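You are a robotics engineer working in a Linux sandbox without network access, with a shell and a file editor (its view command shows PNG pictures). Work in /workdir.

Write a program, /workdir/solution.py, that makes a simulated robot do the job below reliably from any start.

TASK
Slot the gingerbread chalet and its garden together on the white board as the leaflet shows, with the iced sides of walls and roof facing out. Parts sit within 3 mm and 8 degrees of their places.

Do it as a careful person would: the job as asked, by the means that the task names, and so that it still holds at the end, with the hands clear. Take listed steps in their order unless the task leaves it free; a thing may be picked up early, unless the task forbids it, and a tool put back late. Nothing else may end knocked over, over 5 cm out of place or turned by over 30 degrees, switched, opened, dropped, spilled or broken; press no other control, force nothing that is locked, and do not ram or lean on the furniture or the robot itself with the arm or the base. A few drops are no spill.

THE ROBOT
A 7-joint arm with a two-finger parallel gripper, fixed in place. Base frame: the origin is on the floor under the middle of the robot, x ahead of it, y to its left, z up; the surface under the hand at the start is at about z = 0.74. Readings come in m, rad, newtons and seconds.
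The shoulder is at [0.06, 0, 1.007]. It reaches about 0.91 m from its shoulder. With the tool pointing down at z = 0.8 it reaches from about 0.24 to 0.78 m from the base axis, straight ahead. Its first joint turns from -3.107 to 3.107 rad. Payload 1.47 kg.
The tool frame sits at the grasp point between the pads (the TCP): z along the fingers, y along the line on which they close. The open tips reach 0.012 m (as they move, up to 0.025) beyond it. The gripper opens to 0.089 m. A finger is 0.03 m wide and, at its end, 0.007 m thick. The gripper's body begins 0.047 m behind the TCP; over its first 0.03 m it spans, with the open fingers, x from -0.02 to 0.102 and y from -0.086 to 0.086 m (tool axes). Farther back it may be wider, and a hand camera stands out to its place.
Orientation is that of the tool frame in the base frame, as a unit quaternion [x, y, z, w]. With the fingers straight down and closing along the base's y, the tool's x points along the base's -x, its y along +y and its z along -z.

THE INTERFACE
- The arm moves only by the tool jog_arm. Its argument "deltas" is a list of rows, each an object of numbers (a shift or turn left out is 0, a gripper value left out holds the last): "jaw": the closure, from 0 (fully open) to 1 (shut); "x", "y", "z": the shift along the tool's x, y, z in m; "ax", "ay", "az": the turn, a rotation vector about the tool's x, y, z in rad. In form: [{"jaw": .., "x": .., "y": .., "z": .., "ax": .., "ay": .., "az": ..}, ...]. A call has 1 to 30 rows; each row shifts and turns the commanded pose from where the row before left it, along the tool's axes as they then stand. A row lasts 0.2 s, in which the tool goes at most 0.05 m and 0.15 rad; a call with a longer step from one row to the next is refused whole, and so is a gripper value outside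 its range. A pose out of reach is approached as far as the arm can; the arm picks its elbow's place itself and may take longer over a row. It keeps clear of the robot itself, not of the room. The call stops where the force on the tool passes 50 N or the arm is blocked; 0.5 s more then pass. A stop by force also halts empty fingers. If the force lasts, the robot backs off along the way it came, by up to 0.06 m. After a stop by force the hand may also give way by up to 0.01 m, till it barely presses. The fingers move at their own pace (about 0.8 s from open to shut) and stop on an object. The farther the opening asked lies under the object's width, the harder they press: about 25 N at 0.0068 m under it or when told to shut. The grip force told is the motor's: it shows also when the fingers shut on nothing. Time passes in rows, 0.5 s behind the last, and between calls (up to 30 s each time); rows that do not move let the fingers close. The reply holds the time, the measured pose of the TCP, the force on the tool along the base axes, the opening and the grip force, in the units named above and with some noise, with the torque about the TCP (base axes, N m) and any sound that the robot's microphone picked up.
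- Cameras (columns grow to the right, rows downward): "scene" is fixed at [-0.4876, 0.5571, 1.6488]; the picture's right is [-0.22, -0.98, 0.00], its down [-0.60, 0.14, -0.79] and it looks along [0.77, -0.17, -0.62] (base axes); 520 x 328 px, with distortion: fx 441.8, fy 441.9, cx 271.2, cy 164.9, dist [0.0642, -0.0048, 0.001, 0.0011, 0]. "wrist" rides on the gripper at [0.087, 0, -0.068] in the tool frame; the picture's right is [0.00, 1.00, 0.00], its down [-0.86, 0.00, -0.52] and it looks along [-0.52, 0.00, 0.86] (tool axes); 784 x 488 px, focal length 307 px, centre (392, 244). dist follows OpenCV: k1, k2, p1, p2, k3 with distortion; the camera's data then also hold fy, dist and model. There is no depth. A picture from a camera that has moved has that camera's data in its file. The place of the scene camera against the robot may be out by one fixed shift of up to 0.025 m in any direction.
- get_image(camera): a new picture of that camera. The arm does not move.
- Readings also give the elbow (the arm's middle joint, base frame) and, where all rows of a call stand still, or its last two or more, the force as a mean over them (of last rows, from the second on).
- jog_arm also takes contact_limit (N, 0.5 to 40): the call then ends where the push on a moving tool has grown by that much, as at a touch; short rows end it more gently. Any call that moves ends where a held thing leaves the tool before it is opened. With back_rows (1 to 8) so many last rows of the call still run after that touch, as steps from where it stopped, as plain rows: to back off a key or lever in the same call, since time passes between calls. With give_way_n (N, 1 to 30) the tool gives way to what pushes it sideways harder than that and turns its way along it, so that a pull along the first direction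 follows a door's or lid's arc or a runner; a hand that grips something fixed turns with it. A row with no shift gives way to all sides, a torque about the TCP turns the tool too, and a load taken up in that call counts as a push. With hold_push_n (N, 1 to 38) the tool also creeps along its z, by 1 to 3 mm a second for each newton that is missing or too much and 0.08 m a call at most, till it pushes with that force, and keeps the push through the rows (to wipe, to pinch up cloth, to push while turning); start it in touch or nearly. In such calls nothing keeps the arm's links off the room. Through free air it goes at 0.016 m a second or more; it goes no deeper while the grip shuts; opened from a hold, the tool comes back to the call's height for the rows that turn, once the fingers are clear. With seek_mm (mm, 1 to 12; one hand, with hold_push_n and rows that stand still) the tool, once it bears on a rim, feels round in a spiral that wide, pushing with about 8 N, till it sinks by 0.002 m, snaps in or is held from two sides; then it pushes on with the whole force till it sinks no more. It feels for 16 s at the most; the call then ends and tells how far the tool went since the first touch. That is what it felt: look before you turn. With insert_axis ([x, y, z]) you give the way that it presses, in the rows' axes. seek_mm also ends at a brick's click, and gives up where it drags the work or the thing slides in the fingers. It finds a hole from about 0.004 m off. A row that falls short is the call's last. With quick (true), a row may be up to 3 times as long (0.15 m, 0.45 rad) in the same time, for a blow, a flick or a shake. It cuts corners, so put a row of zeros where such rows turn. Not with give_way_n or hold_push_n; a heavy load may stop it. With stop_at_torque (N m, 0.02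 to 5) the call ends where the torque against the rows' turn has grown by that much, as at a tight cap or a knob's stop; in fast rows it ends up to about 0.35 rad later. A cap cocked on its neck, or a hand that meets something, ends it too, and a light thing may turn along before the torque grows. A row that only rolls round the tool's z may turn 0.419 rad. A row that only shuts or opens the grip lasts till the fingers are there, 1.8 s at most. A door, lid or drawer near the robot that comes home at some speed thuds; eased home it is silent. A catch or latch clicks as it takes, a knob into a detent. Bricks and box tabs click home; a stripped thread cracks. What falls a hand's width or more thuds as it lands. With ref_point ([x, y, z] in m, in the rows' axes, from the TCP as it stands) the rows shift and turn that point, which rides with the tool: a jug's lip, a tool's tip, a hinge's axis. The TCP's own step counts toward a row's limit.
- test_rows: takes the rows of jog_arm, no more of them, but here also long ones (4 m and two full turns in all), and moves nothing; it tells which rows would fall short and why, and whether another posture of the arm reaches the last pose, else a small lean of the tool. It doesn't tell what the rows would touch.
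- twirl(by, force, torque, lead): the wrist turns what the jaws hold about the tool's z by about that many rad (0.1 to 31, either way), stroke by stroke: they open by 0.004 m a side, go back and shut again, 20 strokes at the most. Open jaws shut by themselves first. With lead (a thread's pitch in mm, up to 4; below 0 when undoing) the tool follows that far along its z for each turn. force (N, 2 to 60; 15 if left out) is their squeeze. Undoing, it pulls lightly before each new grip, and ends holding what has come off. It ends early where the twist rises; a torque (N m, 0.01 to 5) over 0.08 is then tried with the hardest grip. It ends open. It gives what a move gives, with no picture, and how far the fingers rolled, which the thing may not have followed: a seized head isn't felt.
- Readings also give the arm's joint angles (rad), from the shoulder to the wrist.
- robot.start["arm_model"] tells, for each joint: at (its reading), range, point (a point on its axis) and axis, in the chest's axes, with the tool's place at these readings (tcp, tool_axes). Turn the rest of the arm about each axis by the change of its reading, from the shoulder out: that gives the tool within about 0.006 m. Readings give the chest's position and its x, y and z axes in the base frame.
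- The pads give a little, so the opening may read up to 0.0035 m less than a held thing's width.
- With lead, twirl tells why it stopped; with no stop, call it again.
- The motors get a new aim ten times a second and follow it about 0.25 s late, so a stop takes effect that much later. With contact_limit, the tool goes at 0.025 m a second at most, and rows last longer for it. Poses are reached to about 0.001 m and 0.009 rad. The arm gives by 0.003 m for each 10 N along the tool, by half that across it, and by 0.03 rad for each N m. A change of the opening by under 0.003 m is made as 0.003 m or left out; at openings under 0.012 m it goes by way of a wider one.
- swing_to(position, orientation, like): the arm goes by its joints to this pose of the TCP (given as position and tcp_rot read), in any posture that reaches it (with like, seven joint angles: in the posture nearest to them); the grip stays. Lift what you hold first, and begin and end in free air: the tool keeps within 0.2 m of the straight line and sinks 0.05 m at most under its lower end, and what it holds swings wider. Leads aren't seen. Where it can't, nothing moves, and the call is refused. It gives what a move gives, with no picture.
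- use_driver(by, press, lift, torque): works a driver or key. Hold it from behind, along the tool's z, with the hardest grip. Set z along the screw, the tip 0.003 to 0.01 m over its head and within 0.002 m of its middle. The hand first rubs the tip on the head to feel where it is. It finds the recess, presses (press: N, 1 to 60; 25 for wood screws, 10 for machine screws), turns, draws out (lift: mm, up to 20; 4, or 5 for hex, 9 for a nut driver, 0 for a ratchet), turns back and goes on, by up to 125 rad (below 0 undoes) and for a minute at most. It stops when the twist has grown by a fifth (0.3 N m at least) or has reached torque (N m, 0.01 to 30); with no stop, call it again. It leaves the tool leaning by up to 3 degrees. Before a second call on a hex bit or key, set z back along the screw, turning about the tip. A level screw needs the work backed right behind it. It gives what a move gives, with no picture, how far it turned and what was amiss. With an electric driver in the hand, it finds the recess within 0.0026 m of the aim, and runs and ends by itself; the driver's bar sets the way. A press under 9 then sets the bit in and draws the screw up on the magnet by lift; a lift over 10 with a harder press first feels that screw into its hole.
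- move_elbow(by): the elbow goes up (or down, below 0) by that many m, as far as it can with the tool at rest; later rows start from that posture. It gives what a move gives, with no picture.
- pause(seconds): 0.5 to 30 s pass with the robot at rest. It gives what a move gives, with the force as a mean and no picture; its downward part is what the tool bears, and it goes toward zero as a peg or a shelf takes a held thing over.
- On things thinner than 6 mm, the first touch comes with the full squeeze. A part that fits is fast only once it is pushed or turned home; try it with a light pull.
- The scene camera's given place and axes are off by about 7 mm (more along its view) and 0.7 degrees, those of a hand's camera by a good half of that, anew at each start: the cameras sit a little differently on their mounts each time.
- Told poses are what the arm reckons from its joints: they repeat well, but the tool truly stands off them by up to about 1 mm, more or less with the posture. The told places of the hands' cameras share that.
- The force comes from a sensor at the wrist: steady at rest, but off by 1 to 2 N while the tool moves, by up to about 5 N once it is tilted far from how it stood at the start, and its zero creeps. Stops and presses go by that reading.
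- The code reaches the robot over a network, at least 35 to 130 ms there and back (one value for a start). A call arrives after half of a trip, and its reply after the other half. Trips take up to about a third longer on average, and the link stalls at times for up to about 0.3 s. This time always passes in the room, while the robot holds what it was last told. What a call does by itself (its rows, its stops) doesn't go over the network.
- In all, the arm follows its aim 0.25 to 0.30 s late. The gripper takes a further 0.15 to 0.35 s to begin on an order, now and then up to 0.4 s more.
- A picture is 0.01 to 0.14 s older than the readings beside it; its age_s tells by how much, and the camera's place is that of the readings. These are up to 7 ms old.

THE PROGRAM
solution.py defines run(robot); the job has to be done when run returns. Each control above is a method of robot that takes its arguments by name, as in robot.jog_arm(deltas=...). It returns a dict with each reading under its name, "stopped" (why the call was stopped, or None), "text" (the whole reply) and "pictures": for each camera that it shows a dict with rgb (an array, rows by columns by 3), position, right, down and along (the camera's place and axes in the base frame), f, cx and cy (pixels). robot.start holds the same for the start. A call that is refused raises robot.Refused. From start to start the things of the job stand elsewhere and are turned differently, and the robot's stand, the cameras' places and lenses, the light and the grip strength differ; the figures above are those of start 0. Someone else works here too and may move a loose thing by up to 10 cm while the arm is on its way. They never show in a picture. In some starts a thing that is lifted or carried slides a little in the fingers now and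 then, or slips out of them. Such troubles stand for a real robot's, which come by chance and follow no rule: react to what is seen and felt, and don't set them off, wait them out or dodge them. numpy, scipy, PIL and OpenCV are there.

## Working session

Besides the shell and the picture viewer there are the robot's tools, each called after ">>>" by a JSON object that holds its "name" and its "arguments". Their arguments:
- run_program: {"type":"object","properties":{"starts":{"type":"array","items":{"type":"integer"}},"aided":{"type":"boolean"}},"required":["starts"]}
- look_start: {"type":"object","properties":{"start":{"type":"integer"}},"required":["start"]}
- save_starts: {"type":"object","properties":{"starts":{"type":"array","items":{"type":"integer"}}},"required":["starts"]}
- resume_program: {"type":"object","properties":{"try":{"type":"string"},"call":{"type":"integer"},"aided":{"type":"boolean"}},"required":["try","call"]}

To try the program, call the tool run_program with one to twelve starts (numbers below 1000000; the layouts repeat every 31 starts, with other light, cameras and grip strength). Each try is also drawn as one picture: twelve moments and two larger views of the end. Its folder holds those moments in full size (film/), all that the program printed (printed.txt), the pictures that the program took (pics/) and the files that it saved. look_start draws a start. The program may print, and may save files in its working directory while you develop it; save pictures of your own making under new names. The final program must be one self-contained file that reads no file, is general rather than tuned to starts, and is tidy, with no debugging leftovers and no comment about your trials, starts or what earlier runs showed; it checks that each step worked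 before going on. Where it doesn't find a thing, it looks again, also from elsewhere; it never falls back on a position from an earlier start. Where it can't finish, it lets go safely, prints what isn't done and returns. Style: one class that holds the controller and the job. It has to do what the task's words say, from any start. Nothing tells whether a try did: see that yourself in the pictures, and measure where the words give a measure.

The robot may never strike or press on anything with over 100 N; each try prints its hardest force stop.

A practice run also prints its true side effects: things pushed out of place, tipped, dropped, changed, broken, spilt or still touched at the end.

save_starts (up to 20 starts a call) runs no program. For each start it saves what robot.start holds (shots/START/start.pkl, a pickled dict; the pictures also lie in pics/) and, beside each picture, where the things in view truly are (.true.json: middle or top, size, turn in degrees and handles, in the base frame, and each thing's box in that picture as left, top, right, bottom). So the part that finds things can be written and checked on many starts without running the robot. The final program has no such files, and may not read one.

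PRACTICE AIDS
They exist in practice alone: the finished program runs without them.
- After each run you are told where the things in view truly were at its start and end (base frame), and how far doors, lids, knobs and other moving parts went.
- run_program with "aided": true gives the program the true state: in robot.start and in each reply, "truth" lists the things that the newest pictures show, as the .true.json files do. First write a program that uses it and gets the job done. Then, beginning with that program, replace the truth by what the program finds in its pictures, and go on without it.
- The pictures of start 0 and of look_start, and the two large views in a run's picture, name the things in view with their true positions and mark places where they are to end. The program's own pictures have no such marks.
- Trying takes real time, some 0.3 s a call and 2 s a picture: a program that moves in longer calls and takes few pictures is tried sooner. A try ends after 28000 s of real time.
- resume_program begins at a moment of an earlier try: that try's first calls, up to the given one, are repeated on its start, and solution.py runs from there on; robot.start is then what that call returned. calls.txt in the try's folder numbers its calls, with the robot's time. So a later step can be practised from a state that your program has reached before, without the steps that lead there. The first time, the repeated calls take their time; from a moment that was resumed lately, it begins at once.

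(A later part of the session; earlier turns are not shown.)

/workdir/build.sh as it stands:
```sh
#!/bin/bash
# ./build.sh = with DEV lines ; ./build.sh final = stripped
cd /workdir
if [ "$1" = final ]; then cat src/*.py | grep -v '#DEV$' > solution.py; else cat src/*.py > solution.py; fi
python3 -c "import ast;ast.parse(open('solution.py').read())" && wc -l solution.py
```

>>> {"name": "run_program", "arguments": {"starts": [400,375,380,389], "aided": true}}

```text
start 400: the program ran to its end; ended at 2108 s after 1438 calls; force stops 0; side effects: none; picture: runs/060_start400/film.png
truly, at the start (base frame, m): gingerbread board middle [0.427, 0.068, 0.748], turned -94.0 degrees; gingerbread side wall middle [0.327, 0.3, 0.783], turned -82.0 degrees; gingerbread gable middle [0.416, 0.313, 0.798], turned -82.0 degrees; gingerbread side wall middle [0.371, 0.306, 0.783], turned -82.0 degrees; gingerbread gable middle [0.46, 0.319, 0.798], turned -82.0 degrees; gingerbread roof plank middle [0.272, -0.084, 0.744], turned 10.0 degrees; gingerbread roof plank middle [0.303, -0.269, 0.744], turned -162.0 degrees; gingerbread roof plank middle [0.391, -0.182, 0.744], turned -9.0 degrees; gingerbread roof plank middle [0.554, -0.14, 0.744], turned 91.0 degrees; sugar ridge beam middle [0.705, -0.167, 0.746], turned -82.0 degrees; red-dotted fir half middle [0.601, 0.336, 0.789], turned -88.0 degrees; white-dotted fir half middle [0.604, 0.266, 0.784], turned -88.0 degrees; red-dotted fir half middle [0.607, 0.196, 0.789], turned -88.0 degrees; white-dotted fir half middle [0.609, 0.127, 0.784], turned -88.0 degrees; gingerbread chimney middle [0.395, -0.232, 0.767], turned -105.0 degrees; marzipan toadstool middle [0.507, -0.187, 0.759], turned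 60.0 degrees
truly, at the end (base frame, m): gingerbread board middle [0.426, 0.068, 0.748], turned -94.0 degrees; gingerbread side wall middle [0.454, 0.112, 0.777], turned 176.0 degrees; gingerbread gable middle [0.409, 0.069, 0.802], turned -94.0 degrees; gingerbread side wall middle [0.448, 0.02, 0.777], turned -4.0 degrees; gingerbread gable middle [0.493, 0.064, 0.802], turned 86.0 degrees; gingerbread roof plank middle [0.447, 0.011, 0.819], turned 86.0 degrees; gingerbread roof plank middle [0.453, 0.093, 0.834], turned -94.0 degrees; gingerbread roof plank middle [0.45, 0.04, 0.834], turned -94.0 degrees; gingerbread roof plank middle [0.455, 0.122, 0.819], turned 86.0 degrees; sugar ridge beam middle [0.451, 0.066, 0.845], turned -94.0 degrees; red-dotted fir half middle [0.358, -0.025, 0.783], turned -94.0 degrees; white-dotted fir half middle [0.371, 0.169, 0.788], turned 176.0 degrees; red-dotted fir half middle [0.371, 0.169, 0.783], turned 86.0 degrees; white-dotted fir half middle [0.358, -0.025, 0.788], turned 176.0 degrees; gingerbread chimney middle [0.451, 0.066, 0.862], turned 86.0 degrees; marzipan toadstool middle [0.352, 0.037, 0.766], turned -156.0 degrees
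the board is not where it was
the board is not where it was
the gable is not where it was
the plank is not where it was
the board is not where it was
the plank does not go in
the chimney is not where it was
the board is not where it was
the chimney is not where it was
the red_fir does not go in
the board is not where it was
the white_fir is not where it was
the board is not where it was
done

start 375: the program ran to its end; ended at 2358 s after 1629 calls; force stops 0; side effects: none; picture: runs/060_start375/film.png
truly, at the start (base frame, m): gingerbread board middle [0.35, 0.401, 0.748], turned -44.0 degrees; gingerbread side wall middle [0.098, 0.47, 0.783], turned -42.0 degrees; gingerbread gable middle [0.158, 0.537, 0.798], turned -42.0 degrees; gingerbread side wall middle [0.128, 0.504, 0.783], turned -42.0 degrees; gingerbread gable middle [0.188, 0.571, 0.798], turned -42.0 degrees; gingerbread roof plank middle [0.426, 0.152, 0.744], turned 52.0 degrees; gingerbread roof plank middle [0.477, 0.194, 0.744], turned 43.0 degrees; gingerbread roof plank middle [0.524, 0.23, 0.744], turned 52.0 degrees; gingerbread roof plank middle [0.555, 0.295, 0.744], turned 42.0 degrees; sugar ridge beam middle [0.589, 0.327, 0.746], turned -138.0 degrees; red-dotted fir half middle [0.354, 0.641, 0.789], turned -42.0 degrees; white-dotted fir half middle [0.406, 0.594, 0.784], turned -42.0 degrees; red-dotted fir half middle [0.458, 0.548, 0.789], turned -42.0 degrees; white-dotted fir half middle [0.51, 0.501, 0.784], turned -42.0 degrees; gingerbread chimney middle [0.462, 0.288, 0.75], turned 54.0 degrees; marzipan toadstool middle [0.444, 0.505, 0.759], turned -43.0 degrees
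truly, at the end (base frame, m): gingerbread board middle [0.35, 0.401, 0.748], turned -44.0 degrees; gingerbread side wall middle [0.335, 0.451, 0.777], turned -135.0 degrees; gingerbread gable middle [0.339, 0.389, 0.802], turned -45.0 degrees; gingerbread side wall middle [0.401, 0.387, 0.777], turned 45.0 degrees; gingerbread gable middle [0.398, 0.449, 0.802], turned 135.0 degrees; gingerbread roof plank middle [0.349, 0.438, 0.834], turned -45.0 degrees; gingerbread roof plank middle [0.408, 0.38, 0.819], turned -45.0 degrees; gingerbread roof plank middle [0.388, 0.4, 0.834], turned -45.0 degrees; gingerbread roof plank middle [0.329, 0.458, 0.819], turned -45.0 degrees; sugar ridge beam middle [0.369, 0.419, 0.845], turned 135.0 degrees; red-dotted fir half middle [0.376, 0.289, 0.783], turned -44.0 degrees; white-dotted fir half middle [0.376, 0.289, 0.788], turned -134.0 degrees; red-dotted fir half middle [0.238, 0.425, 0.783], turned -44.0 degrees; white-dotted fir half middle [0.238, 0.425, 0.788], turned -134.0 degrees; gingerbread chimney middle [0.369, 0.419, 0.862], turned 136.0 degrees; marzipan toadstool middle [0.326, 0.325, 0.766], turned 67.0 degrees
the gable is not where it was
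the board is not where it was
the plank does not go in
the plank is not where it was
the board is not where it was
the plank is not where it was
the beam is not where it was
the chimney is not where it was
the red_fir is not where it was
the board is not where it was
the board is not where it was
the board is not where it was
the toadstool is not where it was
done

start 380: the program ran to its end; ended at 2223 s after 1499 calls; force stops 0; side effects: none; picture: runs/060_start380/film.png
truly, at the start (base frame, m): gingerbread board middle [0.394, 0.366, 0.748], turned -48.0 degrees; gingerbread side wall middle [0.144, 0.444, 0.783], turned -44.0 degrees; gingerbread gable middle [0.206, 0.509, 0.798], turned -44.0 degrees; gingerbread side wall middle [0.175, 0.477, 0.783], turned -44.0 degrees; gingerbread gable middle [0.237, 0.542, 0.798], turned -44.0 degrees; gingerbread roof plank middle [0.373, 0.169, 0.744], turned -141.0 degrees; gingerbread roof plank middle [0.51, 0.138, 0.744], turned -116.0 degrees; gingerbread roof plank middle [0.56, 0.194, 0.744], turned 53.0 degrees; gingerbread roof plank middle [0.616, 0.25, 0.744], turned 55.0 degrees; sugar ridge beam middle [0.756, 0.249, 0.746], turned 139.0 degrees; red-dotted fir half middle [0.389, 0.595, 0.789], turned -42.0 degrees; white-dotted fir half middle [0.44, 0.548, 0.784], turned -42.0 degrees; red-dotted fir half middle [0.492, 0.501, 0.789], turned -42.0 degrees; white-dotted fir half middle [0.544, 0.454, 0.784], turned -42.0 degrees; gingerbread chimney middle [0.5, 0.238, 0.759], turned -41.0 degrees; marzipan toadstool middle [0.845, 0.208, 0.75], turned -129.0 degrees
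truly, at the end (base frame, m): gingerbread board middle [0.394, 0.366, 0.748], turned -48.0 degrees; gingerbread side wall middle [0.444, 0.349, 0.777], turned 42.0 degrees; gingerbread gable middle [0.383, 0.355, 0.802], turned -48.0 degrees; gingerbread side wall middle [0.383, 0.417, 0.777], turned -138.0 degrees; gingerbread gable middle [0.445, 0.411, 0.802], turned 132.0 degrees; gingerbread roof plank middle [0.376, 0.424, 0.819], turned -48.0 degrees; gingerbread roof plank middle [0.396, 0.403, 0.834], turned -48.0 degrees; gingerbread roof plank middle [0.432, 0.363, 0.834], turned -48.0 degrees; gingerbread roof plank middle [0.451, 0.341, 0.819], turned 132.0 degrees; sugar ridge beam middle [0.414, 0.383, 0.845], turned 132.0 degrees; red-dotted fir half middle [0.284, 0.397, 0.783], turned 132.0 degrees; white-dotted fir half middle [0.284, 0.397, 0.788], turned -138.0 degrees; red-dotted fir half middle [0.414, 0.252, 0.783], turned 132.0 degrees; white-dotted fir half middle [0.414, 0.252, 0.788], turned 42.0 degrees; gingerbread chimney middle [0.415, 0.383, 0.862], turned -138.0 degrees; marzipan toadstool middle [0.365, 0.292, 0.766], turned 68.0 degrees
the wall is not where it was
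the plank is not where it was
the board is not where it was
the chimney is not where it was
the plank is not where it was
the beam is not where it was
the chimney is not where it was
the board is not where it was
the red_fir is not where it was
the white_fir is not where it was
the white_fir is not where it was
the board is not where it was
done

start 389: the program ran to its end; ended at 2404 s after 1717 calls; force stops 0; side effects: none; picture: runs/060_start389/film.png
truly, at the start (base frame, m): gingerbread board middle [0.329, 0.428, 0.748], turned -45.0 degrees; gingerbread side wall middle [0.085, 0.507, 0.783], turned -46.0 degrees; gingerbread gable middle [0.15, 0.569, 0.798], turned -46.0 degrees; gingerbread side wall middle [0.117, 0.538, 0.783], turned -46.0 degrees; gingerbread gable middle [0.183, 0.6, 0.798], turned -46.0 degrees; gingerbread roof plank middle [0.338, 0.217, 0.744], turned -128.0 degrees; gingerbread roof plank middle [0.447, 0.193, 0.744], turned 42.0 degrees; gingerbread roof plank middle [0.503, 0.245, 0.744], turned 43.0 degrees; gingerbread roof plank middle [0.527, 0.301, 0.744], turned 47.0 degrees; sugar ridge beam middle [0.677, 0.331, 0.746], turned -152.0 degrees; red-dotted fir half middle [0.359, 0.681, 0.789], turned -51.0 degrees; white-dotted fir half middle [0.403, 0.627, 0.784], turned -51.0 degrees; red-dotted fir half middle [0.447, 0.572, 0.789], turned -51.0 degrees; white-dotted fir half middle [0.491, 0.518, 0.784], turned -51.0 degrees; gingerbread chimney middle [0.308, 0.612, 0.759], turned 75.0 degrees; marzipan toadstool middle [0.533, 0.204, 0.767], turned -169.0 degrees
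truly, at the end (base frame, m): gingerbread board middle [0.329, 0.428, 0.748], turned -45.0 degrees; gingerbread side wall middle [0.314, 0.478, 0.777], turned -135.0 degrees; gingerbread gable middle [0.317, 0.416, 0.802], turned -45.0 degrees; gingerbread side wall middle [0.379, 0.413, 0.777], turned 45.0 degrees; gingerbread gable middle [0.376, 0.475, 0.802], turned 135.0 degrees; gingerbread roof plank middle [0.386, 0.406, 0.819], turned -45.0 degrees; gingerbread roof plank middle [0.327, 0.464, 0.834], turned -45.0 degrees; gingerbread roof plank middle [0.366, 0.427, 0.834], turned -45.0 degrees; gingerbread roof plank middle [0.307, 0.484, 0.819], turned 135.0 degrees; sugar ridge beam middle [0.347, 0.446, 0.845], turned 135.0 degrees; red-dotted fir half middle [0.354, 0.316, 0.783], turned -45.0 degrees; white-dotted fir half middle [0.354, 0.316, 0.788], turned -135.0 degrees; red-dotted fir half middle [0.216, 0.453, 0.783], turned -45.0 degrees; white-dotted fir half middle [0.216, 0.453, 0.788], turned -135.0 degrees; gingerbread chimney middle [0.347, 0.446, 0.862], turned 46.0 degrees; marzipan toadstool middle [0.303, 0.352, 0.766], turned -48.0 degrees
the wall does not go in
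the wall is not where it was
the board is not where it was
the gable is not where it was
the plank is not where it was
the board is not where it was
the beam does not go in
the chimney is not where it was
the red_fir is not where it was
the white_fir is not where it was
the white_fir does not go in
the toadstool is not where it was
done
```

```bash
cd /workdir; for r in 030 031 036 039 041 043 045 051 057 058 059 060; do grep -H "slipped\|not held" runs/${r}_*/printed.txt; done | sed 's/runs.//; s/.printed.txt//' | awk '{print $1,$2,$3}' | sort | uniq -c | awk '{printf "%s x%s %s; ", $2,$1,$3}'; echo; ls -d runs/0{30,31,36,39,41,43,45,51,57,58,59,60}_* | wc -l; grep -l "wall slipped\|gable slipped" runs/*/printed.txt; cat slides.py | head -30; for n in 400 375 380 389; do grep -c "search" runs/060_start$n/log.txt; done
```

```text
030_start142:the x1 plank; 031_start155:the x1 plank; 031_start155:the x1 red_fir; 031_start156:the x1 plank; 031_start161:the x1 red_fir; 031_start162:the x1 plank; 031_start167:the x2 plank; 031_start169:the x1 toadstool; 031_start171:the x2 beam; 036_start200:the x1 red_fir; 036_start203:the x3 red_fir; 036_start206:the x1 plank; 036_start207:the x1 beam; 036_start208:the x2 plank; 036_start209:the x1 plank; 036_start210:the x1 white_fir; 036_start211:the x1 chimney; 036_start211:the x1 plank; 039_start206:the x2 plank; 039_start215:the x1 toadstool; 041_start313:the x1 beam; 041_start313:the x1 white_fir; 041_start314:the x1 beam; 041_start314:the x1 plank; 041_start316:the x1 plank; 041_start319:the x1 toadstool; 041_start320:the x1 plank; 041_start320:the x2 red_fir; 043_start323:the x1 beam; 043_start323:the x2 plank; 043_start323:the x1 white_fir; 043_start331:the x2 plank; 045_start340:the x1 red_fir; 051_start364:the x1 plank; 051_start366:the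 x1 plank; 051_start369:the x1 beam; 057_start212:the x2 red_fir; 058_start391:the x2 red_fir; 058_start391:the x1 white_fir; 058_start392:the x1 plank; 058_start396:the x1 toadstool; 058_start399:the x1 plank; 
110
import sys,re,glob,numpy as np
for d in sys.argv[1:]:
    kind=None;out=[];cum=None
    def flush():
        if cum is not None and (np.abs(cum[:3]).max()>2.2 or abs(cum[4])>60 or ev): out.append(f'{t0:.0f} {kind} sq{sq} x{cum[0]:.1f} z{cum[2]:.1f} p{cum[4]:.0f} {ev}')
    for l in open(d+'/log.txt'):
        w=l.split()
        if len(w)<2: continue
        if w[1]=='PLAN': flush();kind=w[2];t0=float(w[0]);cum=np.zeros(6);ev='';sq='';down=False
        elif cum is None: continue
        elif w[1]=='clasp': sq=w[3]
        elif w[1]=='creep' and sq: down=True
        elif w[1]=='grip' and not down: last=np.array(re.search(r'\[(.*?)\]',l).group(1).split(),float);cum+=last
        elif w[1]=='slid?' and w[-1]=='True' and not down: cum+=np.array(re.search(r'\[(.*?)\]',l).group(1).split(),float)-last
        elif 'left the tool' in l: ev+=f'OUT@{w[0]} '
    flush();print(d[5:],out)
9
9
9
12
```

```bash
cd /workdir && export OMP_NUM_THREADS=1 OPENBLAS_NUM_THREADS=1; ./build.sh final; awk 'length>120{print FILENAME": "FNR}' solution.py; grep -n "DEV\|truth\|pickle\|open(\|self.log" solution.py; python3 -m pyflakes solution.py 2>&1 | head; diff final_058.py solution.py | grep -c '^[<>]'; diff final_058.py solution.py | grep '^>' ; cp solution.py final_061.py; md5sum solution.py; (python3 t8.py 3 7 8 16 20 25 27 > o1.txt 2>&1 & python3 t8.py 4 6 9 17 22 26 28 > o2.txt 2>&1; wait); cat o1.txt o2.txt | grep -v Warn | cut -c1-170; ls -d runs/*_start4[0-2][0-9] | sed 's/.*start//' | sort -u | tr '\n' ' '
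```

```text
2263 solution.py
python3.13: No module named pyflakes
68
> def detect(layout, views, centre, radius, others, keep, loose_height, hints=()):
>     """Where the things of the layout, which keep together, may stand: (merit, frame), the best first.
> 
>     The frames given as hints are tried along with those that the colours suggest."""
>     for frame in [*hints, *colour_search(layout, views, centre, radius, step, turns, keep)]:
>     From overhead the camera would not see the toadstool's peg.  The hand rolls to meet a leaning chimney's faces."""
>     way, most_roll = HANDLING[part.kind], 0.65 if part.kind == "chimney" else 0.2
>         if abs(y) > most_roll or R[2, 2] > -0.45 or (abs(pitch) > 0.4 and part.kind not in SMALL):
> def small_grips(part):
>     """The ways to lift the chimney or the toadstool however it lies; in a tight spot a shallow hold has to do."""
>     points, centre, lying = cloud([part]), middle(part), abs(part.pose[2, 2]) < 0.7
>     deep = itertools.product(np.radians([0, 15, -15, 25, 40, 55]), [(11, 0, 0), (11, 4, 0), (11, 2, -7), (11, 2, 7)])
>     shallow = itertools.product(np.radians([0, 15, -15, 28, -28, 40, 55]), [(4, 0, 0), (4, 0, -10), (4, 0, 10)])
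>     for heading, (pitch, (depth, rise, slide)) in itertools.product(np.arange(36) * PI / 18, [*deep, *shallow]):
>         across = (points - centre) @ R[:, 1]
>         tips = centre + R @ [slide * MM, across.min() + width / 2, depth * MM]
>         yield cost + 0.7 * (11 - depth), pose(tips - tip_length(width) * R[:, 2], R), width
> 
> 
> def rough_grips(part):
>     """The ways to lift a loose part at all, each as cost, tool pose and width."""
>     if part.kind in FIRS:
>         return itertools.chain(face_grips(part), branch_grips(part), outline_grips(part))
>     return long_grips(part) if part.kind in LONG else small_grips(part) if part.kind in SMALL else ()
>     A fir is stood up if the grip allows, or else falls flat; so does a plank or beam that is tipped off its edge.
>     A small part that stands on its head is tipped over, the way that leaves the hand more room."""
>         R = rot(np.copysign(1, 0.3 - R[2] @ take.grip[0, :3]) * R @ take.grip[1, :3]) @ R
>         was_here = kind not in HANDLING and self.surveyed and norm(level(middle(group[-1]) - centre)) < radius
>             for score, frame in detect(layout, views, np.r_[centre[:2], self.table + rise], radius, self.things, keep,
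>                                        1.5 * MM + 1.5 * rise, [group[-1].pose @ inv(layout[-1].pose)] * int(was_here)):
>         for rack in (t for t in self.things if t.kind in RACKS and norm(level(middle(t) - place)) < 0.13):
>             self.track(rack, views)
>         """Counts a thing that is no longer where it was as missing and looks for it.
> 
>         Small parts only stand loosely in a rack, so they are looked for by themselves, after the rack."""
>         parked = [t for t in group if t.kind in SMALL and group[-1].kind in RACKS]
>         groups = [without(group, parked)] + [[part] for part in parked]
>         self.missing = without(self.missing, [group]) + groups
>         if not all(self.confirm(lost, middle(lost[-1]), 0.15) for lost in groups):
a948796597c7b5a98091090689e33625  solution.py
3: .......STOP:ch 0.0+0.0/w21 laid86 hand0 ..PARK:ch 8.2/p56 ch 0.0 ./p10...PARK:to 4.3 to 2.9/p10  [18s]
7: ...../p20..PARK:to 0.0 pl 4.9/p20 /p20.STOP:ch 1.0+1.6/w21 laid86 hand0 PARK:ch 8.2/p56 ch 0.0 ./p10...to 0.8/p10  [22s]
8: .......PARK:ch 0.0 ./p10.ch 0.0 ....to 5.8/p53  [2s]
16: .....pl 3.9/p20 .PARK:ch 1.3/p10 pl 6.1/p20 .ch 0.0 ./p10...to 0.8/p10  [6s]
20: .......PARK:ch 0.0 ..ch 0.0 ....to 3.5/p10  [11s]
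25: .........STOP:ch 4.6+0.2/w39/p15 laid86 hand15 PARK:ch 8.5/p56 ch 0.0 ./p20...to 0.8/p10  [12s]
27: .......PARK:ch 0.0 ..ch 0.0 ....to 4.2/p10  [13s]
4: .......PARK:to 0.0 ..STOP:ch 0.3+0.0/w23 laid86 hand0 PARK:ch 8.2/p56 ch 0.0 ./p10...to 3.1/p10  [20s]
6: .......PARK:to 0.1 ..ch 1.9/p10 ./p20...to 1.8/p10  [12s]
9: ....PARK:ch 0.6 ...PARK:to 5.9/p23 ..ch 0.0 ./p20../p10.to 3.2/p10  [15s]
17: .......PARK:to 0.0 ..ch 0.0 ./p20../p10.to 2.4/p10  [13s]
22: .......PARK:ch 5.1/p56 ..ch 0.0 ....to 3.5/p10  [12s]
26: ...../p20..PARK:ch 0.0 pl 4.1/p10 .ch 0.0 ....to 0.8/p10  [5s]
28: .......PARK:ch 0.0 ..ch 0.0 ....to 2.6/p10  [12s]
400 401 402 
```

```bash
cd /workdir && md5sum solution.py final_061.py && ls runs | tail -4
```

```text
a948796597c7b5a98091090689e33625  solution.py
a948796597c7b5a98091090689e33625  final_061.py
060_start380
060_start389
060_start400
x335
```

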